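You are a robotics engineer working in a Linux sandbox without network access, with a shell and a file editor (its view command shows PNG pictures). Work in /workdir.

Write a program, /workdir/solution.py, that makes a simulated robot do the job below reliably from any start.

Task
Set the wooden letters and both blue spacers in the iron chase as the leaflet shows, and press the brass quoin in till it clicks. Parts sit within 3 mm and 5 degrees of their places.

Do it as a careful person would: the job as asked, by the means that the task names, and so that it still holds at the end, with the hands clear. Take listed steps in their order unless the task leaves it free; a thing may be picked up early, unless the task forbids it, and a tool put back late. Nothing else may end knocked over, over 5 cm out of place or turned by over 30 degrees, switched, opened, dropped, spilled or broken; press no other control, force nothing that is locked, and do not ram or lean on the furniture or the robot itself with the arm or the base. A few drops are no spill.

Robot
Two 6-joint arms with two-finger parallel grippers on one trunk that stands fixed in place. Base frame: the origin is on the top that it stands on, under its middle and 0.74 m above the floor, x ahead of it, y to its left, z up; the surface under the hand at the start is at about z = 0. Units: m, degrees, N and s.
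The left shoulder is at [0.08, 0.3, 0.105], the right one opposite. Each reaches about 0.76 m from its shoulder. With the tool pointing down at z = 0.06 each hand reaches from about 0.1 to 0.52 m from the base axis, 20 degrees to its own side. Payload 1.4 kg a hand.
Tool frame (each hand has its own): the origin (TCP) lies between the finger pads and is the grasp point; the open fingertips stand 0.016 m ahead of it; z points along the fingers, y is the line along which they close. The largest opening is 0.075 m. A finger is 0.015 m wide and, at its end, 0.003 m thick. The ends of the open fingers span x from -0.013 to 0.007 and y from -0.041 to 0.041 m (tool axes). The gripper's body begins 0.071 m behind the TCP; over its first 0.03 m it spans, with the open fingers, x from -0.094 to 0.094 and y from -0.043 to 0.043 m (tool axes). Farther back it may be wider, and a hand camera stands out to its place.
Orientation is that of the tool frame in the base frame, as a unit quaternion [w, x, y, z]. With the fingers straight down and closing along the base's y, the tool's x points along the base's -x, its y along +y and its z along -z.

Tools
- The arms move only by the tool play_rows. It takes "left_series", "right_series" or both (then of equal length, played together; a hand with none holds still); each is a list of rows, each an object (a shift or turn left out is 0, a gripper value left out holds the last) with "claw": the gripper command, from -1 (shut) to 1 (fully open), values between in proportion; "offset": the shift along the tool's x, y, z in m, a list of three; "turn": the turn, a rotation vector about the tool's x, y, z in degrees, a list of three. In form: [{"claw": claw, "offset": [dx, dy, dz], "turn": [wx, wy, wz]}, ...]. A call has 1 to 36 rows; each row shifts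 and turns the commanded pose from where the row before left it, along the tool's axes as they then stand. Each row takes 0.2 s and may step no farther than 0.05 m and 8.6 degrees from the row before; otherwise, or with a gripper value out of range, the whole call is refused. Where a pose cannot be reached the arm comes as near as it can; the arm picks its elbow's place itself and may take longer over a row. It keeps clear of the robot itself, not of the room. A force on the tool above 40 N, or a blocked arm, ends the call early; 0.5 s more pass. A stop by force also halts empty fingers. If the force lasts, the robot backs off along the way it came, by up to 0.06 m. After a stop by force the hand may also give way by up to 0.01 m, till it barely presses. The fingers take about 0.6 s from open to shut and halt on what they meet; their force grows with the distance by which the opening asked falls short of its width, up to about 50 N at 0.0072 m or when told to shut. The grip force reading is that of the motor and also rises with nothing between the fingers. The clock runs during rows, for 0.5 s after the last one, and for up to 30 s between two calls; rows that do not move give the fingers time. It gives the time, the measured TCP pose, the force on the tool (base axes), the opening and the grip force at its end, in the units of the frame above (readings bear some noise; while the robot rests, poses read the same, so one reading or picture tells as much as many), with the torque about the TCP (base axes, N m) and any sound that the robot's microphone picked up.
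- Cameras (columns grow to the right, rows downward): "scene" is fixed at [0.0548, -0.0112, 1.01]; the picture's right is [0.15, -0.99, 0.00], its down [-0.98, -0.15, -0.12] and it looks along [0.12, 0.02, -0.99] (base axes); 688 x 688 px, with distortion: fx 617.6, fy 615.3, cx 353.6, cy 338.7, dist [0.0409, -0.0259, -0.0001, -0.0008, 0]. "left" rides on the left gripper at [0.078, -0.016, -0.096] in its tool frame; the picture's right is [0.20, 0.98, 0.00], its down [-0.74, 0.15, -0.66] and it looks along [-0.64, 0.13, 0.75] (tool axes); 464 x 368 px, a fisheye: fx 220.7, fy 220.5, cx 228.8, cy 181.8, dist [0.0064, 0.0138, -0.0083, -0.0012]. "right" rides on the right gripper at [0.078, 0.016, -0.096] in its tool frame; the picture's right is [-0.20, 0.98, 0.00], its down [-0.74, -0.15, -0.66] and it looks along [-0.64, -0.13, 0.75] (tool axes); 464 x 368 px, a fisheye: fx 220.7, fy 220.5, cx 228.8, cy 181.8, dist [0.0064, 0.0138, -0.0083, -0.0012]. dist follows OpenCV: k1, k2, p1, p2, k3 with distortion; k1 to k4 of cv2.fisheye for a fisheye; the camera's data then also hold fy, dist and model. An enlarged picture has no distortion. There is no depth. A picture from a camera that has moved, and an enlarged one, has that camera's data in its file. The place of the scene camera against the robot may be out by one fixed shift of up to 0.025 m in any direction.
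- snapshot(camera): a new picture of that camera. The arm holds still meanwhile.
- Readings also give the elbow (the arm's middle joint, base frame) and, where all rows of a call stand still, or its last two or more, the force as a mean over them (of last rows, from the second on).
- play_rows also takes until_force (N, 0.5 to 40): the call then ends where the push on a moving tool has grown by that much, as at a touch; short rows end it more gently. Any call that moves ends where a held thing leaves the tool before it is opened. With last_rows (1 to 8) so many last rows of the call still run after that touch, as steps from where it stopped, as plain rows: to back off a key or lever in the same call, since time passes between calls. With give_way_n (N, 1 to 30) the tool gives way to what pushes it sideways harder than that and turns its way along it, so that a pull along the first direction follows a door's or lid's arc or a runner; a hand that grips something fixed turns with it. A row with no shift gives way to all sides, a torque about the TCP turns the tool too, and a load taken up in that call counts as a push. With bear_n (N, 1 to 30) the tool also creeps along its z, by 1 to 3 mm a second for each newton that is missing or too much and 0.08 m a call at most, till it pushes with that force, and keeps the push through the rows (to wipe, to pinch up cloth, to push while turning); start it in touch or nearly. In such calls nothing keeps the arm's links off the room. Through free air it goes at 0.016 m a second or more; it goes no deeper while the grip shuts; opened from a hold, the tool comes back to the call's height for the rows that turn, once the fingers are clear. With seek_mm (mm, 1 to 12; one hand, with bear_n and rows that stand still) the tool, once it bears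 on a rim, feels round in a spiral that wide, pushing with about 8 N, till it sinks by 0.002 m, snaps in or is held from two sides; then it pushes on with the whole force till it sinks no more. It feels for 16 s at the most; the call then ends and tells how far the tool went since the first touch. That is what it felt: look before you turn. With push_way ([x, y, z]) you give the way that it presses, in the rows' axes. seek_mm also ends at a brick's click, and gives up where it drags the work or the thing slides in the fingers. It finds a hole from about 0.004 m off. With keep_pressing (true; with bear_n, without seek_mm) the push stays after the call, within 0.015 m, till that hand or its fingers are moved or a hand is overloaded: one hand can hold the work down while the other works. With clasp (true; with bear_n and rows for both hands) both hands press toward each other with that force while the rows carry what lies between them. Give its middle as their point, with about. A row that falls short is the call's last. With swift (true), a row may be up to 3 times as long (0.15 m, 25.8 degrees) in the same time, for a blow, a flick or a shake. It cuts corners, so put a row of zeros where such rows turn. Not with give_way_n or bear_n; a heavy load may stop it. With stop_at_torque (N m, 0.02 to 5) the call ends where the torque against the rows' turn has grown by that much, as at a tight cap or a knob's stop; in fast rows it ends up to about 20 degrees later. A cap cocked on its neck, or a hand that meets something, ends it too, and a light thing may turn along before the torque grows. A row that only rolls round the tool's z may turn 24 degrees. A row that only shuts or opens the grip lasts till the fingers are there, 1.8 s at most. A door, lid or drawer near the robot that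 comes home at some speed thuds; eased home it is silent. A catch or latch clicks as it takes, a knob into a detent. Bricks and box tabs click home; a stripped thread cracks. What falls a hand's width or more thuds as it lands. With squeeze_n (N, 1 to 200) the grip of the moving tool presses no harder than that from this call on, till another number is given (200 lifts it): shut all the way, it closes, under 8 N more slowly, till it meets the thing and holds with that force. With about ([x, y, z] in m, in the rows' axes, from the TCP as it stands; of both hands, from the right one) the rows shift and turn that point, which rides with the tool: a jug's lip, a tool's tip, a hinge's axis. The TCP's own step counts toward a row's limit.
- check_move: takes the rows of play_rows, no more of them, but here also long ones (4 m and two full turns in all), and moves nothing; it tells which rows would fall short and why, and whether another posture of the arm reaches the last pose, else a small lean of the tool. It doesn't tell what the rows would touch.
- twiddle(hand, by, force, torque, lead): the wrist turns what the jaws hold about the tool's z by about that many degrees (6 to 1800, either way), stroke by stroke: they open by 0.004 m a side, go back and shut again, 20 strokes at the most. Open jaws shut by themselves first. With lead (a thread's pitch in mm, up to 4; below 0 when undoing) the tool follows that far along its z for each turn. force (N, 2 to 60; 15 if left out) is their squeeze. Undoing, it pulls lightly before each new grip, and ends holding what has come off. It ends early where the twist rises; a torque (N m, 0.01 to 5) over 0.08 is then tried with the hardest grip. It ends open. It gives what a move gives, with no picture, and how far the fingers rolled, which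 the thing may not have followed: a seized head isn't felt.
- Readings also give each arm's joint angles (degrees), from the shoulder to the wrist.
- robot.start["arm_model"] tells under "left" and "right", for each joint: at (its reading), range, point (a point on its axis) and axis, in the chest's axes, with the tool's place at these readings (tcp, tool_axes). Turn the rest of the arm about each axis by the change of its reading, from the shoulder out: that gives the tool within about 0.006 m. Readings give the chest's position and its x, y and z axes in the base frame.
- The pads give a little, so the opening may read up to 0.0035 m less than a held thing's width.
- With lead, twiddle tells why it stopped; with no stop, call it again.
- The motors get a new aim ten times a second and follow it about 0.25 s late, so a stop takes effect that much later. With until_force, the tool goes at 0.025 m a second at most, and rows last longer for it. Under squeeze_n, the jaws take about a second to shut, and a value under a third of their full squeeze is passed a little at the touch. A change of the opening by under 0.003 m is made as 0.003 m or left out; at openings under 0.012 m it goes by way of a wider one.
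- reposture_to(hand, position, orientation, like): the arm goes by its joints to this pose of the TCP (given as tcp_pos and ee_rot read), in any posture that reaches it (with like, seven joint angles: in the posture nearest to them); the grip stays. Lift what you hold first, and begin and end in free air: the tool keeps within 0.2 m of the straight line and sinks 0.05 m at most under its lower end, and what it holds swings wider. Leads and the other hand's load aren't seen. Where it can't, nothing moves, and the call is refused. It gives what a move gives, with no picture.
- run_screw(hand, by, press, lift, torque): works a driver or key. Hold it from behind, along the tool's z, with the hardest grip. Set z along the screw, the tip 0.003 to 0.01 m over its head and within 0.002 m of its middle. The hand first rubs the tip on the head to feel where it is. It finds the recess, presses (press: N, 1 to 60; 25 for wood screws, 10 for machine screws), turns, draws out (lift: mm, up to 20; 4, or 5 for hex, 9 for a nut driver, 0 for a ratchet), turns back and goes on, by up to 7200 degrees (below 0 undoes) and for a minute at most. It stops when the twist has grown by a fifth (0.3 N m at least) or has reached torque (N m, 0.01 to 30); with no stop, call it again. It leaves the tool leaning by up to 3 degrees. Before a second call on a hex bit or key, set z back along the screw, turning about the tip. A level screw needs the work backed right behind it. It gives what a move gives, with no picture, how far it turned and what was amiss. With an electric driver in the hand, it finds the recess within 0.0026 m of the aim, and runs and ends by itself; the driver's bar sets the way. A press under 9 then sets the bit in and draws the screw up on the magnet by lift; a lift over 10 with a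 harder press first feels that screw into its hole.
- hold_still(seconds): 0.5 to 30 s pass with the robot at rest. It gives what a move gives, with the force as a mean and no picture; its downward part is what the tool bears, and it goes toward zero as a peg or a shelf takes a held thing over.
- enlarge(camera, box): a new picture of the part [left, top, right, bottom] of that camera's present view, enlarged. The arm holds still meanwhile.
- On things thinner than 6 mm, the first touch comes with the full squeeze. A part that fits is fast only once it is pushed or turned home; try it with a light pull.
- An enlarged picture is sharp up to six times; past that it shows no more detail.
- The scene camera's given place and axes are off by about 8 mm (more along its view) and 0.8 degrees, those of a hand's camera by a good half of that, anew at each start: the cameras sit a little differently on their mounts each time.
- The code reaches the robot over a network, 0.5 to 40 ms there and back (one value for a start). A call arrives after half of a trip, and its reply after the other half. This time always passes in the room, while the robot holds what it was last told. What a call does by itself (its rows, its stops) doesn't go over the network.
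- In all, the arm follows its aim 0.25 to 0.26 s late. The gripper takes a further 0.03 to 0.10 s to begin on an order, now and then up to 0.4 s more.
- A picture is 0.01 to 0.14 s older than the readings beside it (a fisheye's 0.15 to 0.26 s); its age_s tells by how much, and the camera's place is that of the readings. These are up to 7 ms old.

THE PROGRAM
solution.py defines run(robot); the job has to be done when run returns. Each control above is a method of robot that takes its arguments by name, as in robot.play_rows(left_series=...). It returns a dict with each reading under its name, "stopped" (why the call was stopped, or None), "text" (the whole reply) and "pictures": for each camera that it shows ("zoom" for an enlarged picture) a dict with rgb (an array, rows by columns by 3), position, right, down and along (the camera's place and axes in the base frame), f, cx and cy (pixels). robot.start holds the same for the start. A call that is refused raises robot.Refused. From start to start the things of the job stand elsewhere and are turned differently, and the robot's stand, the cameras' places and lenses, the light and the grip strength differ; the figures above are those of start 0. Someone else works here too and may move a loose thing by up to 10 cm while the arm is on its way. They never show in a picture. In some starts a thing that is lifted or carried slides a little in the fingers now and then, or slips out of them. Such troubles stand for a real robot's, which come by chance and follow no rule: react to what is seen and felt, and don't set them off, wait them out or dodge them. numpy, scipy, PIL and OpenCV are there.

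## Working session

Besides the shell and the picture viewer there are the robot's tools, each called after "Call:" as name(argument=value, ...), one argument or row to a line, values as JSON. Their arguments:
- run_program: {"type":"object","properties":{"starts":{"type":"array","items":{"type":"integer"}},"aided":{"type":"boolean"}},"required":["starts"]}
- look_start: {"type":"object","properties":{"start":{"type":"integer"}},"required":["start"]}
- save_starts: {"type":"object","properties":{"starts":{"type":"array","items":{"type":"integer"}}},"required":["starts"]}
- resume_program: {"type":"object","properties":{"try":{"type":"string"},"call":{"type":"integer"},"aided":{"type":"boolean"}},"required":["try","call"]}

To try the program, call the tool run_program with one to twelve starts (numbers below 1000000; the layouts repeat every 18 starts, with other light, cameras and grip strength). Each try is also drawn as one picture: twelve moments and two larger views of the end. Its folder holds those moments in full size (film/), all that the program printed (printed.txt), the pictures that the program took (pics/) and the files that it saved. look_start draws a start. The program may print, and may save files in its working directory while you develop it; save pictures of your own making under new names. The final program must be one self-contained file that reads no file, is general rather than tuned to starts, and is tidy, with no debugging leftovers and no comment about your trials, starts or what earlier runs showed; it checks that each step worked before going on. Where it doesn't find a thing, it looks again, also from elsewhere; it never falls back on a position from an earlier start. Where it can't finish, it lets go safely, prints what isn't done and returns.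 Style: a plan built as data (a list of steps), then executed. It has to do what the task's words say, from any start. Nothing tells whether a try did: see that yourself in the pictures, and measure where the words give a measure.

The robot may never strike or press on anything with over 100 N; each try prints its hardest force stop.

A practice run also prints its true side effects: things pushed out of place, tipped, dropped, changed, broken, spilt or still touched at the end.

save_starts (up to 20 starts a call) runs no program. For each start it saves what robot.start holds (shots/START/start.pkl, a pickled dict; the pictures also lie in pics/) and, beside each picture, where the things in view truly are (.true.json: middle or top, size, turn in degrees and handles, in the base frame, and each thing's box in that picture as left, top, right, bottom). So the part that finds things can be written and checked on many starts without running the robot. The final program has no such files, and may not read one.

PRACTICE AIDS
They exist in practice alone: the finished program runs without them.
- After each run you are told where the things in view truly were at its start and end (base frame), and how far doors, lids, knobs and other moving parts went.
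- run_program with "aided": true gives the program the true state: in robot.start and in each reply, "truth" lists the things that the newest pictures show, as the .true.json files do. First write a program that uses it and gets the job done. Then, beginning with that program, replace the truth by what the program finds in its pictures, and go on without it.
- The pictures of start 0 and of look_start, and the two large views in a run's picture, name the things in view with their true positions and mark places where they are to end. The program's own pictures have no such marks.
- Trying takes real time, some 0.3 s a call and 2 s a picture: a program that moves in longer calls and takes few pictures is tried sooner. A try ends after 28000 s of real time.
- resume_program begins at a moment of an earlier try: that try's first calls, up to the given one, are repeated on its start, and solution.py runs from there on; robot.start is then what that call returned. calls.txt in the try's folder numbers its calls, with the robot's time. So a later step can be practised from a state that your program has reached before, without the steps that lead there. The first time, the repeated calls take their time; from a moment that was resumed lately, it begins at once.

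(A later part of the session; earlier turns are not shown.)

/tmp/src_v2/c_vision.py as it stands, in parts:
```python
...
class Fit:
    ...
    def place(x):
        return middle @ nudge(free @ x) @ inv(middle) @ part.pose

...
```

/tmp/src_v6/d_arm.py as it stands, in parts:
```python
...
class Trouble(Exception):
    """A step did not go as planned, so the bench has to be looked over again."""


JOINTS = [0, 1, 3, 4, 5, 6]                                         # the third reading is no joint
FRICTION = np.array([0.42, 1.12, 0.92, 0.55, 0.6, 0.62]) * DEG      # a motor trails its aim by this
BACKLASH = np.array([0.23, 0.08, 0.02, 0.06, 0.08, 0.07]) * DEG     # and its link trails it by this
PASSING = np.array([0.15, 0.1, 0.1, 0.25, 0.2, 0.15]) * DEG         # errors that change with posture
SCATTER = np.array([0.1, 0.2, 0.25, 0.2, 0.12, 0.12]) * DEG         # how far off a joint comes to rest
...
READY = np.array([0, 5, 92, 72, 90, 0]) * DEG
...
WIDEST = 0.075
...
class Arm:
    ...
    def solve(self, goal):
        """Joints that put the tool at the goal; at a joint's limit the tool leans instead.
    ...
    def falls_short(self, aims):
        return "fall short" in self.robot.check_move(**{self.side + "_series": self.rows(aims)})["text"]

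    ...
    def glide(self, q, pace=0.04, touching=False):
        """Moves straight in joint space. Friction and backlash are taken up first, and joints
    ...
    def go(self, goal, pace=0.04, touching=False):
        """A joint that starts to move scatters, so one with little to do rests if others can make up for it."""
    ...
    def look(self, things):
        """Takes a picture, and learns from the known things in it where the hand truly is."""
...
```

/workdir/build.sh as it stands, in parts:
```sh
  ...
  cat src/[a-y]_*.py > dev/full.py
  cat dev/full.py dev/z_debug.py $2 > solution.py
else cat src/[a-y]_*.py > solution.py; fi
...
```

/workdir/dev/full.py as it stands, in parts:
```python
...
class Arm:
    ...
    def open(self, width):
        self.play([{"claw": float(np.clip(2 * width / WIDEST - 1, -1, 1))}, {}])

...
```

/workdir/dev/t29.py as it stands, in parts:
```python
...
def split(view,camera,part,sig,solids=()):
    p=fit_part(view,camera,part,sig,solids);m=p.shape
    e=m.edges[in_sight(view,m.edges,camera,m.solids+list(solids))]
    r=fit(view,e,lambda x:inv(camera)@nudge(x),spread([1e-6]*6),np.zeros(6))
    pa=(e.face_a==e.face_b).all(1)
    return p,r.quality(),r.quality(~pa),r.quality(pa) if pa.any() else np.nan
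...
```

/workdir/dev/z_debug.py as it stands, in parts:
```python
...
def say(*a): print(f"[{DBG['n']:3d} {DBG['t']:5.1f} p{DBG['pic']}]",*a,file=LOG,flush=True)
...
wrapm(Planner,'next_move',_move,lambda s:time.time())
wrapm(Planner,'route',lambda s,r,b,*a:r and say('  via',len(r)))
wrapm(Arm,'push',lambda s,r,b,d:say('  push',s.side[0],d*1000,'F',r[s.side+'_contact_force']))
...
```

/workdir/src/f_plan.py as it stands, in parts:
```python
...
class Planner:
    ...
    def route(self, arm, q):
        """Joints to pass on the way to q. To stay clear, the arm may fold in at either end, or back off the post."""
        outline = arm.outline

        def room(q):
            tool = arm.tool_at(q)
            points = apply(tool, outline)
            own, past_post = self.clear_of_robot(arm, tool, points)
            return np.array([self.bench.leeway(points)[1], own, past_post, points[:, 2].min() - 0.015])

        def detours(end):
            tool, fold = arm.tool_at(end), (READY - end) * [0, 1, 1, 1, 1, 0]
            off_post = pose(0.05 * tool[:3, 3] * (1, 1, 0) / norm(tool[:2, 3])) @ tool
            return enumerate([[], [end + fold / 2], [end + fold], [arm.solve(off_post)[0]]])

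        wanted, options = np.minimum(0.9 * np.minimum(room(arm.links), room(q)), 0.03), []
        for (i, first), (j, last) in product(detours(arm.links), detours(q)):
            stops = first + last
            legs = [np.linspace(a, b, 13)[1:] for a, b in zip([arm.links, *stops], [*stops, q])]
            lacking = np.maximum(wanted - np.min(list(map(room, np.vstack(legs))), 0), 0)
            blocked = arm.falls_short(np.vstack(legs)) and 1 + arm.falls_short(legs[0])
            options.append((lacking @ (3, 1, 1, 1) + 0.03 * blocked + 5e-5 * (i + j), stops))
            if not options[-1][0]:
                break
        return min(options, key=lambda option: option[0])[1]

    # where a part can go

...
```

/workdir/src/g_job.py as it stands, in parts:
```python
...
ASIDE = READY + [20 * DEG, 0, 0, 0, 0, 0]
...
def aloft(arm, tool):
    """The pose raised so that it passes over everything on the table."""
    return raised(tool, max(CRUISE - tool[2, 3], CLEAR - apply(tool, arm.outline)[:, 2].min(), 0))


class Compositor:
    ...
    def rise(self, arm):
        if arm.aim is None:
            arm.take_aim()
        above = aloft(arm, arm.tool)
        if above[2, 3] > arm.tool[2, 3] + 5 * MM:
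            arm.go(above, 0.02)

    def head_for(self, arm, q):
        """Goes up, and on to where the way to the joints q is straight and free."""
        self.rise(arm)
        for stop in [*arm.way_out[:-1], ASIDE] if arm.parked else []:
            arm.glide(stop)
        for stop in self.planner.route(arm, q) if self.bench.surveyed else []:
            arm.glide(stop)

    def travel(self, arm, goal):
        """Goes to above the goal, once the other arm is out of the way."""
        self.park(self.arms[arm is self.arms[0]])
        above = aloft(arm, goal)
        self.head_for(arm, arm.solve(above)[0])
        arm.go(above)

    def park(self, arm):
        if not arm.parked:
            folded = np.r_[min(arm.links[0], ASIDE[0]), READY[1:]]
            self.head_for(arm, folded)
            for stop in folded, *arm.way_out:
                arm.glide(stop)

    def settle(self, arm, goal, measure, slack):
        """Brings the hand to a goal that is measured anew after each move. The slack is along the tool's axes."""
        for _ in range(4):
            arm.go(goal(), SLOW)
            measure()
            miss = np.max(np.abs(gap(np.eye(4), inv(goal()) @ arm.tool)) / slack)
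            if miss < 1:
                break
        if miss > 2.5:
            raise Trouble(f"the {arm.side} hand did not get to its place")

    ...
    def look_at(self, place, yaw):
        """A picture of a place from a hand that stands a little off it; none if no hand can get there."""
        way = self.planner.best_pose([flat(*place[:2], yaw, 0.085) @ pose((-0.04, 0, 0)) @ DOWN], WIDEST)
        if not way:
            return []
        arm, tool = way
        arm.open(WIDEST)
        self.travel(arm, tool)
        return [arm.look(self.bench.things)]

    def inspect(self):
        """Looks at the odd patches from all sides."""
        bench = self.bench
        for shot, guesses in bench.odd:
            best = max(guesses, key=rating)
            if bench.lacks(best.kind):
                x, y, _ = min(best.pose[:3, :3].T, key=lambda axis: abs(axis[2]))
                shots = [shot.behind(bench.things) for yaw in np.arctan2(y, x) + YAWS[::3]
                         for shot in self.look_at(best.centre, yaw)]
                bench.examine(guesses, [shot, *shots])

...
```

Call:
run_program(
  starts=[120,121,122,123,124],
  aided=true,
)

```text
start 120: the program ran to its end; ended at 748 s after 676 calls; force stops 0; side effects: none; picture: runs/047_start120/film.png
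truly, at the start (base frame, m): blue spacer middle [0.311, 0.173, 0.01], turned 34.0 degrees; letter e block middle [0.298, 0.028, 0.012], turned 117.0 degrees; letter l block middle [0.132, -0.049, 0.012], turned -42.0 degrees; letter i block middle [0.173, -0.187, 0.012], turned -16.0 degrees; letter g block middle [0.39, 0.216, 0.012], turned 75.0 degrees; letter a block middle [0.276, 0.337, 0.012], turned -30.0 degrees; letter r block middle [0.375, 0.07, 0.012], turned -176.0 degrees; letter f block middle [0.279, 0.276, 0.012], turned -37.0 degrees; blue spacer middle [0.321, -0.173, 0.01], turned -157.0 degrees; spring quoin middle [0.334, -0.052, 0.01], turned 74.0 degrees; paper fence middle [0.377, 0.41, 0.008], turned -90.0 degrees; thumb nut middle [0.292, 0.405, 0.008], turned -90.0 degrees; bearing cap middle [0.392, 0.47, 0.008], turned -93.0 degrees; bearing block middle [0.298, 0.47, 0.018], turned -88.0 degrees; leaflet middle [0.559, 0.119, 0.133], turned -97.0 degrees; thumb nut middle [0.207, 0.405, 0.008], turned -90.0 degrees
truly, at the end (base frame, m): blue spacer middle [0.083, 0.07, 0.01], turned -12.0 degrees; letter e block middle [0.227, 0.156, 0.018], turned -90.0 degrees; letter l block middle [0.227, 0.135, 0.018], turned -90.0 degrees; letter i block middle [0.227, 0.116, 0.018], turned -90.0 degrees; letter g block middle [0.39, 0.216, 0.012], turned 75.0 degrees; letter a block middle [0.276, 0.337, 0.012], turned -30.0 degrees; letter r block middle [0.375, 0.07, 0.012], turned -176.0 degrees; letter f block middle [0.279, 0.276, 0.012], turned -37.0 degrees; blue spacer middle [0.227, 0.178, 0.016], turned -90.0 degrees; spring quoin middle [0.334, -0.052, 0.01], turned 74.0 degrees; bearing block middle [0.206, 0.53, 0.018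], turned -92.0 degrees; bearing block middle [0.206, 0.47, 0.018], turned -92.0 degrees; bearing block middle [0.298, 0.53, 0.018], turned -88.0 degrees; bearing block middle [0.298, 0.47, 0.018], turned -88.0 degrees; thumb nut middle [0.207, 0.405, 0.008], turned -90.0 degrees; thumb nut middle [0.292, 0.405, 0.008], turned -90.0 degrees
set the E in place 2: the E is not where it was
set the I in place 4: the I is not where it was
set the G in place 5: enough
Not done: set the G in place 5, set the A in place 6, set the R in place 7, set the F in place 8, set the spacer in place 9, set the quoin in place 10

start 121: the program ran to its end; ended at 602 s after 455 calls; force stops 0; side effects: none; picture: runs/047_start121/film.png
truly, at the start (base frame, m): blue spacer middle [0.193, 0.041, 0.01], turned 143.0 degrees; letter e block middle [0.467, 0.09, 0.012], turned -20.0 degrees; letter l block middle [0.212, -0.171, 0.012], turned 3.0 degrees; letter i block middle [0.212, -0.011, 0.012], turned 114.0 degrees; letter g block middle [0.455, 0.241, 0.012], turned -27.0 degrees; letter a block middle [0.138, 0.198, 0.012], turned 105.0 degrees; letter r block middle [0.417, -0.026, 0.012], turned 68.0 degrees; letter f block middle [0.337, 0.141, 0.012], turned 174.0 degrees; blue spacer middle [0.254, -0.208, 0.01], turned 15.0 degrees; spring quoin middle [0.363, 0.047, 0.01], turned 78.0 degrees; paper fence middle [0.427, 0.46, 0.008], turned -90.0 degrees; thumb nut middle [0.342, 0.455, 0.008], turned -90.0 degrees; thumb nut middle [0.257, 0.455, 0.008], turned -90.0 degrees; bearing block middle [0.348, 0.52, 0.018], turned -88.0 degrees; bearing cap middle [0.442, 0.52, 0.008], turned -93.0 degrees; leaflet middle [0.613, 0.124,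 0.133], turned -92.0 degrees
truly, at the end (base frame, m): blue spacer middle [0.277, 0.228, 0.016], turned -90.0 degrees; letter e block middle [0.277, 0.206, 0.018], turned -91.0 degrees; letter l block middle [0.277, 0.184, 0.018], turned -91.0 degrees; letter i block middle [0.277, 0.166, 0.018], turned 90.0 degrees; letter g block middle [0.455, 0.241, 0.012], turned -27.0 degrees; letter a block middle [0.138, 0.198, 0.012], turned 105.0 degrees; letter r block middle [0.417, -0.026, 0.012], turned 68.0 degrees; letter f block middle [0.337, 0.141, 0.012], turned 174.0 degrees; blue spacer middle [0.125, -0.094, 0.01], turned -16.0 degrees; spring quoin middle [0.363, 0.047, 0.01], turned 78.0 degrees; bearing block middle [0.256, 0.52, 0.018], turned -92.0 degrees; thumb nut middle [0.257, 0.455, 0.008], turned -90.0 degrees; bearing block middle [0.348, 0.52, 0.018], turned -88.0 degrees; thumb nut middle [0.342, 0.455, 0.008], turned -90.0 degrees; bearing cap middle [0.442, 0.52, 0.008], turned -93.0 degrees; paper fence middle [0.427, 0.46, 0.008], turned -90.0 degrees
set the spacer in place 1: the right arm stopped: out of reach
set the E in place 2: the E is not where it was
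set the G in place 5: enough
Not done: set the G in place 5, set the A in place 6, set the R in place 7, set the F in place 8, set the spacer in place 9, set the quoin in place 10

start 122: the program ran to its end; ended at 793 s after 793 calls; force stops 0; side effects: none; picture: runs/047_start122/film.png
truly, at the start (base frame, m): blue spacer middle [0.411, 0.003, 0.01], turned -53.0 degrees; letter e block middle [0.417, 0.321, 0.012], turned 46.0 degrees; letter l block middle [0.338, -0.225, 0.012], turned 152.0 degrees; letter i block middle [0.057, -0.094, 0.012], turned -2.0 degrees; letter g block middle [0.43, 0.243, 0.012], turned 55.0 degrees; letter a block middle [0.308, 0.266, 0.012], turned -119.0 degrees; letter r block middle [0.251, -0.121, 0.012], turned -131.0 degrees; letter f block middle [0.172, 0.339, 0.012], turned 74.0 degrees; blue spacer middle [0.347, -0.142, 0.01], turned -61.0 degrees; spring quoin middle [0.153, 0.061, 0.01], turned 154.0 degrees; paper fence middle [0.427, 0.41, 0.008], turned -90.0 degrees; thumb nut middle [0.342, 0.405, 0.008], turned -90.0 degrees; bearing block middle [0.348, 0.47, 0.018], turned -88.0 degrees; thumb nut middle [0.257, 0.405, 0.008], turned -90.0 degrees; bearing cap middle [0.442, 0.47, 0.008], turned -93.0 degrees; bearing block middle [0.256, 0.47, 0.018], turned -92.0 degrees
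truly, at the end (base frame, m): blue spacer middle [0.023, 0.08, 0.01], turned -103.0 degrees; letter e block middle [0.277, 0.156, 0.018], turned -90.0 degrees; letter l block middle [0.277, 0.135, 0.018], turned -91.0 degrees; letter i block middle [0.277, 0.115, 0.018], turned 90.0 degrees; letter g block middle [0.43, 0.243, 0.012], turned 55.0 degrees; letter a block middle [0.308, 0.266, 0.012], turned -119.0 degrees; letter r block middle [0.251, -0.121, 0.012], turned -131.0 degrees; letter f block middle [0.172, 0.339, 0.012], turned 74.0 degrees; blue spacer middle [0.277, 0.178, 0.016], turned -90.0 degrees; spring quoin middle [0.153, 0.061, 0.01], turned 154.0 degrees; bearing block middle [0.256, 0.53, 0.018], turned -92.0 degrees; bearing block middle [0.256, 0.47, 0.018], turned -92.0 degrees; bearing block middle [0.348, 0.53, 0.018], turned -88.0 degrees; thumb nut middle [0.257, 0.405, 0.008], turned -90.0 degrees; bearing block middle [0.348, 0.47, 0.018], turned -88.0 degrees; thumb nut middle [0.342, 0.405, 0.008], turned -90.0 degrees
set the L in place 3: the right arm stopped: out of reach
set the I in place 4: the I is not where it was
set the G in place 5: enough
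Not done: set the G in place 5, set the A in place 6, set the R in place 7, set the F in place 8, set the spacer in place 9, set the quoin in place 10

start 123: the program ran to its end; ended at 612 s after 495 calls; force stops 0; side effects: none; picture: runs/047_start123/film.png
truly, at the start (base frame, m): blue spacer middle [0.113, 0.165, 0.01], turned -111.0 degrees; letter e block middle [0.183, 0.025, 0.012], turned -86.0 degrees; letter l block middle [0.378, -0.138, 0.012], turned 58.0 degrees; letter i block middle [0.366, 0.061, 0.012], turned 87.0 degrees; letter g block middle [0.217, 0.212, 0.012], turned 31.0 degrees; letter a block middle [0.408, 0.245, 0.012], turned -111.0 degrees; letter r block middle [0.422, 0.034, 0.012], turned -124.0 degrees; letter f block middle [0.352, 0.005, 0.012], turned -120.0 degrees; blue spacer middle [0.206, -0.106, 0.01], turned 56.0 degrees; spring quoin middle [0.261, -0.195, 0.01], turned 161.0 degrees; paper fence middle [0.427, 0.36, 0.008], turned -90.0 degrees; thumb nut middle [0.342, 0.355, 0.008], turned -90.0 degrees; bearing block middle [0.348, 0.42, 0.018], turned -88.0 degrees; bearing cap middle [0.442, 0.42, 0.008], turned -93.0 degrees; thumb nut middle [0.257, 0.355, 0.008], turned -90.0 degrees; bearing block middle [0.256, 0.42, 0.018], turned -92.0 degrees
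truly, at the end (base frame, m): blue spacer middle [0.058, 0.09, 0.01], turned -98.0 degrees; letter e block middle [0.277, 0.106, 0.018], turned -90.0 degrees; letter l block middle [0.277, 0.085, 0.018], turned -91.0 degrees; letter i block middle [0.277, 0.065, 0.018], turned 90.0 degrees; letter g block middle [0.217, 0.212, 0.012], turned 31.0 degrees; letter a block middle [0.408, 0.245, 0.012], turned -111.0 degrees; letter r block middle [0.422, 0.034, 0.012], turned -124.0 degrees; letter f block middle [0.352, 0.005, 0.012], turned -120.0 degrees; blue spacer middle [0.277, 0.128, 0.016], turned 90.0 degrees; spring quoin middle [0.261, -0.195, 0.01], turned 161.0 degrees; bearing block middle [0.256, 0.48, 0.018], turned -92.0 degrees; bearing block middle [0.256, 0.42, 0.018], turned -92.0 degrees; bearing block middle [0.348, 0.48, 0.018], turned -88.0 degrees; bearing block middle [0.348, 0.42, 0.018], turned -88.0 degrees; thumb nut middle [0.257, 0.355, 0.008], turned -90.0 degrees; thumb nut middle [0.342, 0.355, 0.008], turned -90.0 degrees
set the E in place 2: the E is not where it was
set the E in place 2: the E is not where it was
set the I in place 4: the I is not where it was
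set the G in place 5: enough
Not done: set the G in place 5, set the A in place 6, set the R in place 7, set the F in place 8, set the spacer in place 9, set the quoin in place 10

start 124: the program ran to its end; ended at 861 s after 824 calls; force stops 0; side effects: none; picture: runs/047_start124/film.png
truly, at the start (base frame, m): blue spacer middle [0.253, 0.225, 0.01], turned -74.0 degrees; letter e block middle [0.21, 0.091, 0.012], turned 145.0 degrees; letter l block middle [0.268, -0.232, 0.012], turned -151.0 degrees; letter i block middle [0.193, -0.056, 0.012], turned 99.0 degrees; letter g block middle [0.356, 0.157, 0.012], turned 24.0 degrees; letter a block middle [0.333, -0.226, 0.012], turned -55.0 degrees; letter r block middle [0.189, -0.153, 0.012], turned 102.0 degrees; letter f block middle [0.328, 0.292, 0.012], turned -142.0 degrees; blue spacer middle [0.372, 0.062, 0.01], turned 171.0 degrees; spring quoin middle [0.291, -0.154, 0.01], turned 55.0 degrees; paper fence middle [0.427, 0.36, 0.008], turned -90.0 degrees; thumb nut middle [0.342, 0.355, 0.008], turned -90.0 degrees; bearing block middle [0.348, 0.42, 0.018], turned -88.0 degrees; bearing cap middle [0.442, 0.42, 0.008], turned -93.0 degrees; thumb nut middle [0.257, 0.355, 0.008], turned -90.0 degrees; bearing block middle [0.256, 0.42, 0.018], turned -92.0 degrees
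truly, at the end (base frame, m): blue spacer middle [0.052, 0.075, 0.01], turned -49.0 degrees; letter e block middle [0.277, 0.106, 0.018], turned -90.0 degrees; letter l block middle [0.277, 0.085, 0.018], turned -90.0 degrees; letter i block middle [0.277, 0.064, 0.018], turned 89.0 degrees; letter g block middle [0.356, 0.157, 0.012], turned 24.0 degrees; letter a block middle [0.333, -0.226, 0.012], turned -55.0 degrees; letter r block middle [0.189, -0.153, 0.012], turned 102.0 degrees; letter f block middle [0.328, 0.292, 0.012], turned -142.0 degrees; blue spacer middle [0.277, 0.128, 0.016], turned 90.0 degrees; spring quoin middle [0.291, -0.154, 0.01], turned 55.0 degrees; bearing block middle [0.256, 0.48, 0.018], turned -92.0 degrees; bearing block middle [0.256, 0.42, 0.018], turned -92.0 degrees; bearing block middle [0.348, 0.48, 0.018], turned -88.0 degrees; bearing block middle [0.348, 0.42, 0.018], turned -88.0 degrees; thumb nut middle [0.257, 0.355, 0.008], turned -90.0 degrees; thumb nut middle [0.342, 0.355, 0.008], turned -90.0 degrees
set the G in place 5: enough
Not done: set the G in place 5, set the A in place 6, set the R in place 7, set the F in place 8, set the spacer in place 9, set the quoin in place 10
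```

```bash
cd /workdir && for d in runs/047_*; do echo == $d $(grep -c CHECK $d/dbg.txt) $(grep -c via $d/dbg.txt); grep -E "INJECT|NOTE|TROUBLE" $d/dbg.txt | cut -c1-230; done; grep -B7 -A5 "NOTE" runs/047_start121/dbg.txt | grep -v CHECK | cut -c1-200;  grep -B22 -A25 "NOTE" runs/047_start122/dbg.txt | grep -v CHECK | cut -c1-200
```

```text
== runs/047_start120 91 9
[ 82  95.3 p38] INJECT post spacer [83.11 73.35] -12 left 10.3 3.7
[148 202.1 p61] INJECT post E [ 65.78 -91.89] 44 right 25.2 12.0
[158 225.9 p64] TROUBLE the E is not where it was
[262 392.8 p98] INJECT post L [ 29.06 -98.11] -15 right 9.5 2.0
[407 514.6 p123] INJECT post I [   8.65 -111.15] -8 right 22.5 7.1
[626 683.1 p148] TROUBLE the I is not where it was
[674 747.2 p167] TROUBLE enough
== runs/047_start121 20 4
[ 63  85.9 p37] INJECT post spacer [ -3.35 -94.13] -172 right 17.1 3.7
[109 114.2 p41] NOTE play_rows None ["right hand out of reach, approached as far as the arm can: row 17 (row 17: the arm would meet the robot's body; short by 0.007 m and 3.0 degrees)"]
[109 114.2 p41] TROUBLE the right arm stopped: out of reach
[154 183.5 p54] INJECT post E [78.52 76.95] -110 right 16.3 13.2
[163 201.8 p57] TROUBLE the E is not where it was
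[215 280.2 p75] INJECT post L [ 67.07 -76.26] 20 right 8.6 3.7
[291 376.6 p96] INJECT post I [105.02  52.25] -10 right 17.3 11.4
[453 601.6 p139] TROUBLE enough
== runs/047_start122 125 12
[ 64  80.1 p38] INJECT post spacer [23.42 82.11] 78 left 27.6 1.2
[165 208.3 p66] INJECT post E [86.24 68.06] -5 left 19.8 12.4
[326 403.8 p102] INJECT post L [  -4.09 -101.17] 9 right 15.4 3.7
[372 434.1 p106] NOTE play_rows None ["right hand out of reach, approached as far as the arm can: row 22 (row 22: the arm would meet the robot's body; short by 0.004 m and 3.0 degrees)", 'the right forearm leant on something, up t
[372 434.1 p106] TROUBLE the right arm stopped: out of reach
[373 435.1 p106] NOTE play_rows None ['the right forearm leant on something, up to 7 N']
[374 437.1 p106] NOTE reposture_to None ['the right forearm leant on something, up to 7 N']
[470 547.2 p130] INJECT post I [  -4.29 -113.64] -169 left 20.5 8.9
[638 639.2 p145] TROUBLE the I is not where it was
[791 792.0 p178] TROUBLE enough
== runs/047_start123 0 5
[ 65  72.0 p39] INJECT post spacer [59.72 90.68] 81 right 31.5 1.4
[143 161.6 p61] INJECT post E [ 30.09 -75.55] -157 right 36.8 13.8
[193 229.5 p73] TROUBLE the E is not where it was
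[206 261.5 p78] TROUBLE the E is not where it was
[292 372.7 p104] INJECT post L [ 31.38 -99.29] 109 right 6.1 1.2
[424 518.7 p141] INJECT post I [  47.93 -100.23] 30 right 18.1 12.0
[433 533.5 p144] TROUBLE the I is not where it was
[493 611.6 p166] TROUBLE enough
== runs/047_start124 135 11
[ 69  95.4 p40] INJECT post spacer [53.21 75.65] 132 left 30.1 3.1
[146 213.1 p66] INJECT post E [  27.63 -100.3 ] 131 right 27.8 12.0
[464 514.1 p119] INJECT post L [  54.71 -102.99] -99 right 1.2 0.0
[590 660.4 p151] INJECT post I [  20.49 -111.2 ] -5 right 30.9 11.4
[822 860.0 p192] TROUBLE enough
[107 105.5 p41]   via 2
[109 114.2 p41] NOTE play_rows None ["right hand out of reach, approached as far as the arm can: row 17 (row 17: the arm would meet the robot's body; short by 0.007 m and 3.0 degrees)"]
[109 114.2 p41] TROUBLE the right arm stopped: out of reach
[110 115.1 p41]   open 0 34.8 60.1
[113 122.8 p41]   go r [ 142.   -104.     78.25] miss [ 1.61  0.02 -0.95 -0.05 -0.45  0.21] F [0.4, 1.0, -0.2]
[114 125.3 p41]   go r [ 142.   -104.     34.25] miss [ 0.53  0.35 -0.77  0.15  0.1   0.  ] F [-0.4, 0.1, 0.8]
[115 126.9 p41]   go r [ 142.53 -103.65   33.48] miss [-0. -0.  0. -0.  0.  0.] F [0.1, -0.5, 0.1]
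[338 424.9 p106]   held L 1.0 slid [0. 0. 0. 0. 0. 0.] in chase [305.64  61.14  41.49] [ 0.55  0.19 61.96] TRUE err [ 1.4  -0.4  -1.11] yaw 0.3 tilt 0
[370 424.9 p106]   via 2
[372 434.1 p106] NOTE play_rows None ["right hand out of reach, approached as far as the arm can: row 22 (row 22: the arm would meet the robot's body; short by 0.004 m and 3.0 degrees)", 'the right fo
[372 434.1 p106] TROUBLE the right arm stopped: out of reach
[373 435.1 p106] NOTE play_rows None ['the right forearm leant on something, up to 7 N']
[373 435.1 p106]   open 0 35.0 53.9
[374 437.1 p106] NOTE reposture_to None ['the right forearm leant on something, up to 7 N']
[398 437.1 p106]   via 1
[400 445.9 p106]   go r [122.   -72.    78.48] miss [-0.24 -0.68  0.21  0.3  -0.13  0.06] F [1.5, 1.6, 0.8]
[401 448.5 p106]   go r [122.   -72.    34.48] miss [-0.52 -0.44 -0.31 -0.02 -0.06 -0.44] F [0.5, -0.8, 1.1]
[402 450.0 p106]   go r [121.48 -72.44  34.17] miss [ 0.04  0.06 -0.01 -0.02 -0.   -0.1 ] F [0.5, 0.2, 0.7]
[403 451.2 p106]   open 46.8 46.800000000000004 0.0
[404 453.3 p106]   go r [121.52 -72.38  73.  ] miss [-1.12 -0.56  1.33 -0.05  0.05  0.06] F [0.7, -0.1, -1.6]
[410 460.8 p109] SURVEY loose [('F', 0.92), ('G', 0.89), ('A', 0.85), ('R', 0.74), ('quoin', 0.72), ('I', 0.62), ('spacer', 0.62), ('L', 0.69)] odd []
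[410 460.8 p109]   row [('spacer', 0.91, 0.2, 0.0), ('E', 0.77, 0.5, 0.0)]
[410 460.8 p109] PLAN 2 L stopover right cost 0.09 0.0 w 20 from [118.44 -76.29   0.  ] 154 to [158. -92.   0.] -150 up [0. 0. 1.] [0. 0. 1.] t 1.8
```

```bash
cd /workdir && python3 - <<'EOF'
import glob,re
for f in sorted(glob.glob('runs/0[234]*/dbg.txt')):
    L=open(f).read().split('\n');run=0;last=-9
    new=int(f[5:8])>=46
    for i,l in enumerate(L):
        m=re.match(r'\[ *(\d+)',l)
        if 'CHECK' in l:
            n=int(m[1]);run=run+1 if n==last+1 else 1;last=n
            if run==9 and not new: 
                nx=[x for x in L[i+1:i+6] if 'CHECK' not in x and 'via' not in x][:1]
                print(f[5:-8],n,l[l.find('('):][:60],'->',nx[0][17:110] if nx else '')
EOF
grep -l "leant on" runs/0[234]*/dbg.txt; grep -h "meet the robot" runs/0[234]*/dbg.txt | grep -c NOTE
```

```text
045_start117 244 (row 2: the arm would meet the robot's body; short by 0.01 m -> OTE play_rows None ["left hand out of reach, approached as far as the arm can: row 4 (row 4: 
045_start117 255 (row 1: the arm would meet the robot's body; short by 0.008  -> OTE play_rows None ["left hand out of reach, approached as far as the arm can: row 2 (row 2: 
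045_start117 266 (row 1: the arm would meet the robot's body; short by 0.01 m -> OTE play_rows None ["left hand out of reach, approached as far as the arm can: row 2 (row 2: 
045_start117 277 (row 1: the arm would meet the robot's body; short by 0.01 m -> OTE play_rows None ["left hand out of reach, approached as far as the arm can: row 2 (row 2: 
045_start117 288 (row 1: the arm would meet the robot's body; short by 0.01 m -> OTE play_rows None ["left hand out of reach, approached as far as the arm can: row 2 (row 2: 
045_start117 299 (row 1: the arm would meet the robot's body; short by 0.01 m -> OTE play_rows None ["left hand out of reach, approached as far as the arm can: row 2 (row 2: 
runs/047_start122/dbg.txt
37
```

```bash
cd /workdir && python3 - <<'EOF'
p='src/f_plan.py';s=open(p).read()
s=s.replace('''        """Joints to pass on the way to q. To stay clear, the arm may fold in at either end, or back off the post."""
''','''        """Joints to pass on the way to q, and whether the robot bars even that best way.
        To stay clear, the arm may fold in at either end, or back off the post."""
''')
s=s.replace('''            blocked = arm.falls_short(np.vstack(legs)) and 1 + arm.falls_short(legs[0])
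            options.append((lacking @ (3, 1, 1, 1) + 0.03 * blocked + 5e-5 * (i + j), stops))
''','''            barred = arm.falls_short(np.vstack(legs))
            stuck = barred and arm.falls_short(legs[0])
            options.append((lacking @ (3, 1, 1, 1) + 0.03 * (barred + stuck) + 5e-5 * (i + j), stops, barred))
''')
s=s.replace('''        return min(options, key=lambda option: option[0])[1]

    # where a part can go''','''        return min(options, key=lambda option: option[0])[1:]

    # where a part can go''')
open(p,'w').write(s)
p='src/d_arm.py';s=open(p).read()
s=s.replace('''looked over again."""

''','''looked over again."""


class Barred(Trouble):
    """A move was not begun, as the arm would meet the robot."""

''',1)
open(p,'w').write(s)
p='src/g_job.py';s=open(p).read()
old=s[s.index('    def head_for('):s.index('    def settle(')]
new='''    def head_for(self, arm, q):
        """Goes up and out of its parking place. Gives the route on to the joints q, and whether it is barred."""
        self.rise(arm)
        for stop in [*arm.way_out[:-1], ASIDE] if arm.parked else []:
            arm.glide(stop)
        return self.planner.route(arm, q) if self.bench.surveyed else ([], False)

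    def travel(self, arm, goal):
        """Goes to above the goal, once the other arm is out of the way."""
        self.park(self.arms[arm is self.arms[0]])
        above = aloft(arm, goal)
        stops, barred = self.head_for(arm, arm.solve(above)[0])
        if barred:
            raise Barred(f"the {arm.side} arm has no free way")
        for stop in stops:
            arm.glide(stop)
        arm.go(above)

    def park(self, arm):
        if not arm.parked:
            folded = np.r_[min(arm.links[0], ASIDE[0]), READY[1:]]
            for stop in *self.head_for(arm, folded)[0], folded, *arm.way_out:
                arm.glide(stop)

'''
s=s.replace(old,new)
old=s[s.index('        if not way:\n            return []'):s.index('    def inspect(')]
new='''        if way:
            arm, tool = way
            arm.open(WIDEST)
            with suppress(Barred):
                self.travel(arm, tool)
                return [arm.look(self.bench.things)]
        return []

'''
s=s.replace(old,new)
open(p,'w').write(s)
p='dev/z_debug.py';s=open(p).read()
s=s.replace("lambda s,r,b,*a:r and say('  via',len(r))","lambda s,r,b,*a:(r[0] or r[1]) and say('  via',len(r[0]),'BARRED'*r[1])")
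open(p,'w').write(s)
EOF
sed -n 1,14p src/d_arm.py; ./build.sh dev dev/inj_post.py
```

```text
# ------------------------------------------------------------------ the arms

class Trouble(Exception):
    """A step did not go as planned, so the bench has to be looked over again."""


class Barred(Trouble):
    """A move was not begun, as the arm would meet the robot."""


JOINTS = [0, 1, 3, 4, 5, 6]                                         # the third reading is no joint
FRICTION = np.array([0.42, 1.12, 0.92, 0.55, 0.6, 0.62]) * DEG      # a motor trails its aim by this
```

Call:
run_program(
  starts=[121,122,125,126,127],
  aided=true,
)

```text
start 121: the program ran to its end; ended at 658 s after 557 calls; force stops 0; side effects: none; picture: runs/048_start121/film.png
truly, at the start (base frame, m): blue spacer middle [0.193, 0.041, 0.01], turned 143.0 degrees; letter e block middle [0.467, 0.09, 0.012], turned -20.0 degrees; letter l block middle [0.212, -0.171, 0.012], turned 3.0 degrees; letter i block middle [0.212, -0.011, 0.012], turned 114.0 degrees; letter g block middle [0.455, 0.241, 0.012], turned -27.0 degrees; letter a block middle [0.138, 0.198, 0.012], turned 105.0 degrees; letter r block middle [0.417, -0.026, 0.012], turned 68.0 degrees; letter f block middle [0.337, 0.141, 0.012], turned 174.0 degrees; blue spacer middle [0.254, -0.208, 0.01], turned 15.0 degrees; spring quoin middle [0.363, 0.047, 0.01], turned 78.0 degrees; paper fence middle [0.427, 0.46, 0.008], turned -90.0 degrees; thumb nut middle [0.342, 0.455, 0.008], turned -90.0 degrees; thumb nut middle [0.257, 0.455, 0.008], turned -90.0 degrees; bearing block middle [0.348, 0.52, 0.018], turned -88.0 degrees; bearing cap middle [0.442, 0.52, 0.008], turned -93.0 degrees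; leaflet middle [0.613, 0.124, 0.133], turned -92.0 degrees
truly, at the end (base frame, m): blue spacer middle [0.277, 0.228, 0.016], turned -90.0 degrees; letter e block middle [0.277, 0.206, 0.018], turned -90.0 degrees; letter l block middle [0.277, 0.184, 0.018], turned -91.0 degrees; letter i block middle [0.277, 0.167, 0.018], turned -89.0 degrees; letter g block middle [0.455, 0.241, 0.012], turned -27.0 degrees; letter a block middle [0.138, 0.198, 0.012], turned 105.0 degrees; letter r block middle [0.323, -0.06, 0.012], turned 73.0 degrees; letter f block middle [0.337, 0.141, 0.012], turned 174.0 degrees; blue spacer middle [0.084, -0.084, 0.01], turned 73.0 degrees; spring quoin middle [0.363, 0.047, 0.01], turned 78.0 degrees; bearing block middle [0.256, 0.52, 0.018], turned -92.0 degrees; thumb nut middle [0.257, 0.455, 0.008], turned -90.0 degrees; bearing block middle [0.348, 0.52, 0.018], turned -88.0 degrees; thumb nut middle [0.342, 0.455, 0.008], turned -90.0 degrees; bearing cap middle [0.442, 0.52, 0.008], turned -93.0 degrees; paper fence middle [0.427, 0.46, 0.008], turned -90.0 degrees
set the G in place 5: enough
Not done: set the G in place 5, set the A in place 6, set the R in place 7, set the F in place 8, set the spacer in place 9, set the quoin in place 10

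start 122: the program ran to its end; ended at 694 s after 618 calls; force stops 0; side effects: none; picture: runs/048_start122/film.png
truly, at the start (base frame, m): blue spacer middle [0.411, 0.003, 0.01], turned -53.0 degrees; letter e block middle [0.417, 0.321, 0.012], turned 46.0 degrees; letter l block middle [0.338, -0.225, 0.012], turned 152.0 degrees; letter i block middle [0.057, -0.094, 0.012], turned -2.0 degrees; letter g block middle [0.43, 0.243, 0.012], turned 55.0 degrees; letter a block middle [0.308, 0.266, 0.012], turned -119.0 degrees; letter r block middle [0.251, -0.121, 0.012], turned -131.0 degrees; letter f block middle [0.172, 0.339, 0.012], turned 74.0 degrees; blue spacer middle [0.347, -0.142, 0.01], turned -61.0 degrees; spring quoin middle [0.153, 0.061, 0.01], turned 154.0 degrees; paper fence middle [0.427, 0.41, 0.008], turned -90.0 degrees; thumb nut middle [0.342, 0.405, 0.008], turned -90.0 degrees; bearing block middle [0.348, 0.47, 0.018], turned -88.0 degrees; thumb nut middle [0.257, 0.405, 0.008], turned -90.0 degrees; bearing cap middle [0.442, 0.47, 0.008], turned -93.0 degrees; bearing block middle [0.256, 0.47, 0.018], turned -92.0 degrees
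truly, at the end (base frame, m): blue spacer middle [0.071, 0.048, 0.01], turned 63.0 degrees; letter e block middle [0.277, 0.156, 0.018], turned -91.0 degrees; letter l block middle [0.277, 0.135, 0.018], turned -91.0 degrees; letter i block middle [0.277, 0.115, 0.018], turned -90.0 degrees; letter g block middle [0.43, 0.243, 0.012], turned 55.0 degrees; letter a block middle [0.308, 0.266, 0.012], turned -119.0 degrees; letter r block middle [0.251, -0.121, 0.012], turned -131.0 degrees; letter f block middle [0.172, 0.339, 0.012], turned 74.0 degrees; blue spacer middle [0.277, 0.178, 0.016], turned 90.0 degrees; spring quoin middle [0.153, 0.061, 0.01], turned 154.0 degrees; bearing block middle [0.256, 0.53, 0.018], turned -92.0 degrees; bearing block middle [0.256, 0.47, 0.018], turned -92.0 degrees; bearing block middle [0.348, 0.53, 0.018], turned -88.0 degrees; thumb nut middle [0.257, 0.405, 0.008], turned -90.0 degrees; bearing block middle [0.348, 0.47, 0.018], turned -88.0 degrees; thumb nut middle [0.342, 0.405, 0.008], turned -90.0 degrees
set the spacer in place 1: the spacer is not where it was
set the E in place 2: the left arm has no free way
set the L in place 3: the right arm stopped: out of reach
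set the I in place 4: the left arm stopped: out of reach
set the G in place 5: enough
Not done: set the G in place 5, set the A in place 6, set the R in place 7, set the F in place 8, set the spacer in place 9, set the quoin in place 10

start 125: the program ran to its end; ended at 600 s after 497 calls; force stops 0; side effects: none; picture: runs/048_start125/film.png
truly, at the start (base frame, m): blue spacer middle [0.358, 0.192, 0.01], turned 98.0 degrees; letter e block middle [0.454, 0.137, 0.012], turned 13.0 degrees; letter l block middle [0.123, -0.051, 0.012], turned -9.0 degrees; letter i block middle [0.319, 0.24, 0.012], turned -43.0 degrees; letter g block middle [0.209, -0.027, 0.012], turned 163.0 degrees; letter a block middle [0.326, -0.188, 0.012], turned 145.0 degrees; letter r block middle [0.287, -0.284, 0.012], turned 25.0 degrees; letter f block middle [0.278, 0.286, 0.012], turned 90.0 degrees; blue spacer middle [0.2, -0.174, 0.01], turned -169.0 degrees; spring quoin middle [0.412, -0.045, 0.01], turned 10.0 degrees; paper fence middle [0.427, 0.36, 0.008], turned -90.0 degrees; thumb nut middle [0.342, 0.355, 0.008], turned -90.0 degrees; bearing block middle [0.348, 0.42, 0.018], turned -88.0 degrees; bearing cap middle [0.442, 0.42, 0.008], turned -93.0 degrees; thumb nut middle [0.257, 0.355, 0.008], turned -90.0 degrees; bearing block middle [0.256, 0.42, 0.018], turned -92.0 degrees
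truly, at the end (base frame, m): blue spacer middle [0.277, 0.128, 0.016], turned 90.0 degrees; letter e block middle [0.277, 0.106, 0.018], turned -91.0 degrees; letter l block middle [0.277, 0.085, 0.018], turned -91.0 degrees; letter i block middle [0.277, 0.067, 0.018], turned -89.0 degrees; letter g block middle [0.209, -0.027, 0.012], turned 163.0 degrees; letter a block middle [0.326, -0.188, 0.012], turned 145.0 degrees; letter r block middle [0.287, -0.284, 0.012], turned 25.0 degrees; letter f block middle [0.278, 0.286, 0.012], turned 90.0 degrees; blue spacer middle [0.006, 0.105, 0.01], turned 126.0 degrees; spring quoin middle [0.412, -0.045, 0.01], turned 10.0 degrees; bearing block middle [0.256, 0.48, 0.018], turned -92.0 degrees; bearing block middle [0.256, 0.42, 0.018], turned -92.0 degrees; bearing block middle [0.348, 0.48, 0.018], turned -88.0 degrees; bearing block middle [0.348, 0.42, 0.018], turned -88.0 degrees; thumb nut middle [0.257, 0.355, 0.008], turned -90.0 degrees; thumb nut middle [0.342, 0.355, 0.008], turned -90.0 degrees
set the I in place 4: the I is not where it was
set the G in place 5: enough
Not done: set the G in place 5, set the A in place 6, set the R in place 7, set the F in place 8, set the spacer in place 9, set the quoin in place 10

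start 126: the program ran to its end; ended at 676 s after 583 calls; force stops 0; side effects: none; picture: runs/048_start126/film.png
truly, at the start (base frame, m): blue spacer middle [0.284, 0.251, 0.01], turned 19.0 degrees; letter e block middle [0.191, 0.077, 0.012], turned 171.0 degrees; letter l block middle [0.418, -0.203, 0.012], turned -24.0 degrees; letter i block middle [0.352, 0.095, 0.012], turned 142.0 degrees; letter g block middle [0.395, 0.251, 0.012], turned -27.0 degrees; letter a block middle [0.395, -0.008, 0.012], turned 11.0 degrees; letter r block middle [0.081, -0.152, 0.012], turned 77.0 degrees; letter f block middle [0.137, 0.092, 0.012], turned -81.0 degrees; blue spacer middle [0.39, -0.265, 0.01], turned 73.0 degrees; spring quoin middle [0.379, -0.104, 0.01], turned -112.0 degrees; paper fence middle [0.427, 0.36, 0.008], turned -90.0 degrees; thumb nut middle [0.342, 0.355, 0.008], turned -90.0 degrees; bearing block middle [0.348, 0.42, 0.018], turned -88.0 degrees; bearing cap middle [0.442, 0.42, 0.008], turned -93.0 degrees; thumb nut middle [0.257, 0.355, 0.008], turned -90.0 degrees; bearing block middle [0.256, 0.42, 0.018], turned -92.0 degrees
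truly, at the end (base frame, m): blue spacer middle [0.093, -0.072, 0.01], turned -29.0 degrees; letter e block middle [0.277, 0.106, 0.018], turned -90.0 degrees; letter l block middle [0.277, 0.085, 0.018], turned -89.0 degrees; letter i block middle [0.277, 0.064, 0.018], turned -89.0 degrees; letter g block middle [0.395, 0.251, 0.012], turned -27.0 degrees; letter a block middle [0.395, -0.008, 0.012], turned 11.0 degrees; letter r block middle [0.081, -0.152, 0.012], turned 77.0 degrees; letter f block middle [0.137, 0.092, 0.012], turned -81.0 degrees; blue spacer middle [0.277, 0.128, 0.016], turned 90.0 degrees; spring quoin middle [0.379, -0.104, 0.01], turned -112.0 degrees; bearing block middle [0.256, 0.48, 0.018], turned -92.0 degrees; bearing block middle [0.256, 0.42, 0.018], turned -92.0 degrees; bearing block middle [0.348, 0.48, 0.018], turned -88.0 degrees; bearing block middle [0.348, 0.42, 0.018], turned -88.0 degrees; thumb nut middle [0.257, 0.355, 0.008], turned -90.0 degrees; thumb nut middle [0.342, 0.355, 0.008], turned -90.0 degrees
set the L in place 3: the right arm stopped: out of reach
set the I in place 4: the I has shifted in the fingers
set the G in place 5: enough
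Not done: set the G in place 5, set the A in place 6, set the R in place 7, set the F in place 8, set the spacer in place 9, set the quoin in place 10

start 127: the program ran to its end; ended at 758 s after 647 calls; force stops 0; side effects: none; picture: runs/048_start127/film.png
truly, at the start (base frame, m): blue spacer middle [0.387, 0.202, 0.01], turned -156.0 degrees; letter e block middle [0.436, 0.051, 0.012], turned -17.0 degrees; letter l block middle [0.203, -0.013, 0.012], turned 153.0 degrees; letter i block middle [0.302, -0.359, 0.012], turned -42.0 degrees; letter g block middle [0.115, 0.138, 0.012], turned 7.0 degrees; letter a block middle [0.421, -0.087, 0.012], turned -41.0 degrees; letter r block middle [0.414, -0.155, 0.012], turned 147.0 degrees; letter f block middle [0.153, -0.121, 0.012], turned -39.0 degrees; blue spacer middle [0.396, -0.273, 0.01], turned 151.0 degrees; spring quoin middle [0.283, -0.26, 0.01], turned -129.0 degrees; bearing block middle [0.348, 0.32, 0.018], turned -88.0 degrees; paper fence middle [0.427, 0.26, 0.008], turned -90.0 degrees; bearing cap middle [0.442, 0.32, 0.008], turned -93.0 degrees; thumb nut middle [0.342, 0.255, 0.008], turned -90.0 degrees; bearing block middle [0.348, 0.38, 0.018], turned -88.0 degrees; bearing cap middle [0.442, 0.38, 0.008], turned -93.0 degrees
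truly, at the end (base frame, m): blue spacer middle [0.277, 0.028, 0.016], turned 90.0 degrees; letter e block middle [0.277, 0.006, 0.018], turned -90.0 degrees; letter l block middle [0.277, -0.015, 0.018], turned -90.0 degrees; letter i block middle [0.277, -0.036, 0.018], turned 89.0 degrees; letter g block middle [0.127, 0.08, 0.012], turned 6.0 degrees; letter a block middle [0.421, -0.087, 0.012], turned -41.0 degrees; letter r block middle [0.414, -0.155, 0.012], turned 147.0 degrees; letter f block middle [0.153, -0.121, 0.012], turned -39.0 degrees; blue spacer middle [0.041, 0.106, 0.01], turned 57.0 degrees; spring quoin middle [0.283, -0.26, 0.01], turned -129.0 degrees; bearing block middle [0.256, 0.38, 0.018], turned -92.0 degrees; bearing block middle [0.348, 0.38, 0.018], turned -88.0 degrees; bearing block middle [0.256, 0.32, 0.018], turned -92.0 degrees; bearing block middle [0.348, 0.32, 0.018], turned -88.0 degrees; thumb nut middle [0.257, 0.255, 0.008], turned -90.0 degrees; bearing cap middle [0.442, 0.38, 0.008], turned -93.0 degrees
set the G in place 5: enough
Not done: set the G in place 5, set the A in place 6, set the R in place 7, set the F in place 8, set the spacer in place 9, set the quoin in place 10
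```

```bash
cd /workdir && for d in runs/048_*; do echo == $d $(grep -c CHECK $d/dbg.txt) $(grep -c via $d/dbg.txt); grep -E "INJECT|NOTE|TROUBLE|BARRED" $d/dbg.txt | cut -c1-260; done; for s in 122 126; do grep -v -E "CHECK|locate" runs/048_start$s/dbg.txt | grep -B5 -A1 "NOTE" | cut -c1-150; done
```

```text
== runs/048_start121 53 6
[ 63  86.6 p37] INJECT post spacer [ 79.62 -85.48] 73 right 3.7 2.2
[123 178.1 p58] INJECT post E [39.37 96.26] -117 right 18.7 13.2
[340 359.4 p98] INJECT post L [76.16 28.49] 160 right 25.8 1.4
[407 459.8 p123] INJECT post I [77.48 84.17] -64 right 27.5 7.1
[555 657.8 p162] TROUBLE enough
== runs/048_start122 37 10
[ 64  79.1 p38] INJECT post spacer [71.54 49.24] -115 left 7.2 3.1
[112 141.6 p48] TROUBLE the spacer is not where it was
[153 204.2 p63] INJECT post E [ 20.41 117.26] 173 left 28.0 13.0
[202 235.6 p69]   via 2 BARRED
[202 235.6 p69] TROUBLE the left arm has no free way
[268 314.6 p85] INJECT post L [16.97 78.24] 109 right 27.0 1.4
[307 346.8 p91] NOTE play_rows None ["right hand out of reach, approached as far as the arm can: row 4 (row 4: the arm would meet the robot's body; short by 0.009 m and 0.0 degrees)"]
[307 346.8 p91] TROUBLE the right arm stopped: out of reach
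[424 467.3 p115] INJECT post I [ 32.26 -80.05] -173 left 24.8 8.9
[456 500.7 p120] NOTE play_rows None ["left hand out of reach, approached as far as the arm can: row 4 (row 4: the arm would meet the robot's body; short by 0.01 m and 0.0 degrees)"]
[456 500.7 p120] TROUBLE the left arm stopped: out of reach
[616 693.6 p154] TROUBLE enough
== runs/048_start125 25 5
[ 62  73.8 p36] INJECT post spacer [  6.73 108.86] -55 right 10.4 2.4
[178 172.9 p61] INJECT post E [ 64.77 -94.63] 99 left 11.7 11.4
[335 383.4 p105] INJECT post L [ 11.73 -95.  ] -98 right 6.3 2.9
[442 515.6 p138] INJECT post I [  5.81 -92.65] -65 right 13.9 11.4
[447 539.9 p139] TROUBLE the I is not where it was
[495 599.8 p157] TROUBLE enough
== runs/048_start126 36 8
[ 52  68.6 p26] INJECT post spacer [ 93.19 -71.45] -28 left 2.7 2.2
[116 157.8 p49] INJECT post E [88.1  55.64] -134 left 13.6 10.6
[291 354.8 p85] INJECT post L [  4.53 -98.41] 21 right 23.2 3.7
[335 388.1 p89] NOTE play_rows None ["right hand out of reach, approached as far as the arm can: row 5 (row 5: the arm would meet the robot's body; short by 0.007 m and 0.0 degrees)"]
[335 388.1 p89] TROUBLE the right arm stopped: out of reach
[458 512.2 p116] INJECT post I [98.83 42.61] -28 left 15.6 5.6
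[475 543.9 p122] TROUBLE the I has shifted in the fingers
[581 675.8 p153] TROUBLE enough
== runs/048_start127 69 8
[ 67  79.2 p41] INJECT post spacer [ 42.86 107.12] 56 right 18.4 4.9
[156 182.8 p68] INJECT post E [ 82.86 -86.74] -154 right 21.4 6.2
[382 398.1 p108] INJECT post L [ 98.65 -38.16] -49 right 5.1 2.2
[458 497.7 p129] INJECT post I [ 81.15 -43.19] 26 right 32.4 8.3
[645 757.5 p182] TROUBLE enough
[282 337.6 p89]   go r [ 340.72 -230.9    73.  ] miss [ 1.34  0.46 -2.58 -0.35  0.31 -0.02] F [0.4, -1.5, -1.6]
[283 337.6 p90]   held L 1.0 slid [0. 0. 0. 0. 0. 0.] in chase [305.52  64.27  43.34] [-0.02 -0.64 62.25] TRUE err [ 1.55 -0.07 -1.26] yaw 0.6 tilt 0
[303 337.6 p90]   via 1 
[305 345.3 p90]   go r [17.91 72.14 73.  ] miss [ 0.24  0.45 -2.16 -0.2  -0.41 -0.07] F [0.8, 3.9, 1.5]
[306 345.3 p91]   held L 1.0 slid [0. 0. 0. 0. 0. 0.] in chase [   0.02 -259.3    43.63] [ 0.37 -0.26 18.16] TRUE err [-0.67  0.63  0.03] yaw 0.5 tilt
[307 346.8 p91] NOTE play_rows None ["right hand out of reach, approached as far as the arm can: row 4 (row 4: the arm would meet the robot's body; sh
[307 346.8 p91] TROUBLE the right arm stopped: out of reach
--
[435 489.1 p118]   go l [  71.1  -101.59   75.23] miss [-0.24 -0.34 -3.77  0.31  0.16 -0.04] F [0.8, 0.0, -2.0]
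[436 489.1 p119]   held I 1.0 slid [0. 0. 0. 0. 0. 0.] in chase [ 172.7  -220.32   41.74] [ 0.93  1.03 87.68] TRUE err [ 0.32 -1.13 -0.87] yaw -0.0 ti
[452 489.1 p119]   via 1 
[454 499.3 p119]   go l [ 51.34 -84.23  73.  ] miss [-0.52  0.53 -2.98  0.02 -0.24 -0.2 ] F [-1.6, 3.1, 0.2]
[455 499.3 p120]   held I 1.0 slid [0. 0. 0. 0. 0. 0.] in chase [ 159.76 -255.81   55.22] [-64.19 -72.18 -64.6 ] TRUE err [ 0.07 -1.76  0.27] yaw -41.
[456 500.7 p120] NOTE play_rows None ["left hand out of reach, approached as far as the arm can: row 4 (row 4: the arm would meet the robot's body; sh
[456 500.7 p120] TROUBLE the left arm stopped: out of reach
[300 375.1 p88]   see L [ 0.04 -0.1   0.    0.    0.   -0.12]
[301 376.3 p88]   open 0 35.0 50.2
[302 378.6 p88]   go r [ 407.38 -192.9    74.36] miss [ 0.56 -0.96 -1.45 -0.54  0.04 -0.19] F [0.0, -0.5, -2.4]
[303 378.6 p89]   held L 1.0 slid [0. 0. 0. 0. 0. 0.] in chase [233.51 142.19  43.62] [ 0.52  0.27 66.22] TRUE err [1.06 0.68 0.01] yaw 0.2 tilt 0
[332 378.6 p89]   via 2 
[335 388.1 p89] NOTE play_rows None ["right hand out of reach, approached as far as the arm can: row 5 (row 5: the arm would meet the robot's body; sh
[335 388.1 p89] TROUBLE the right arm stopped: out of reach
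```

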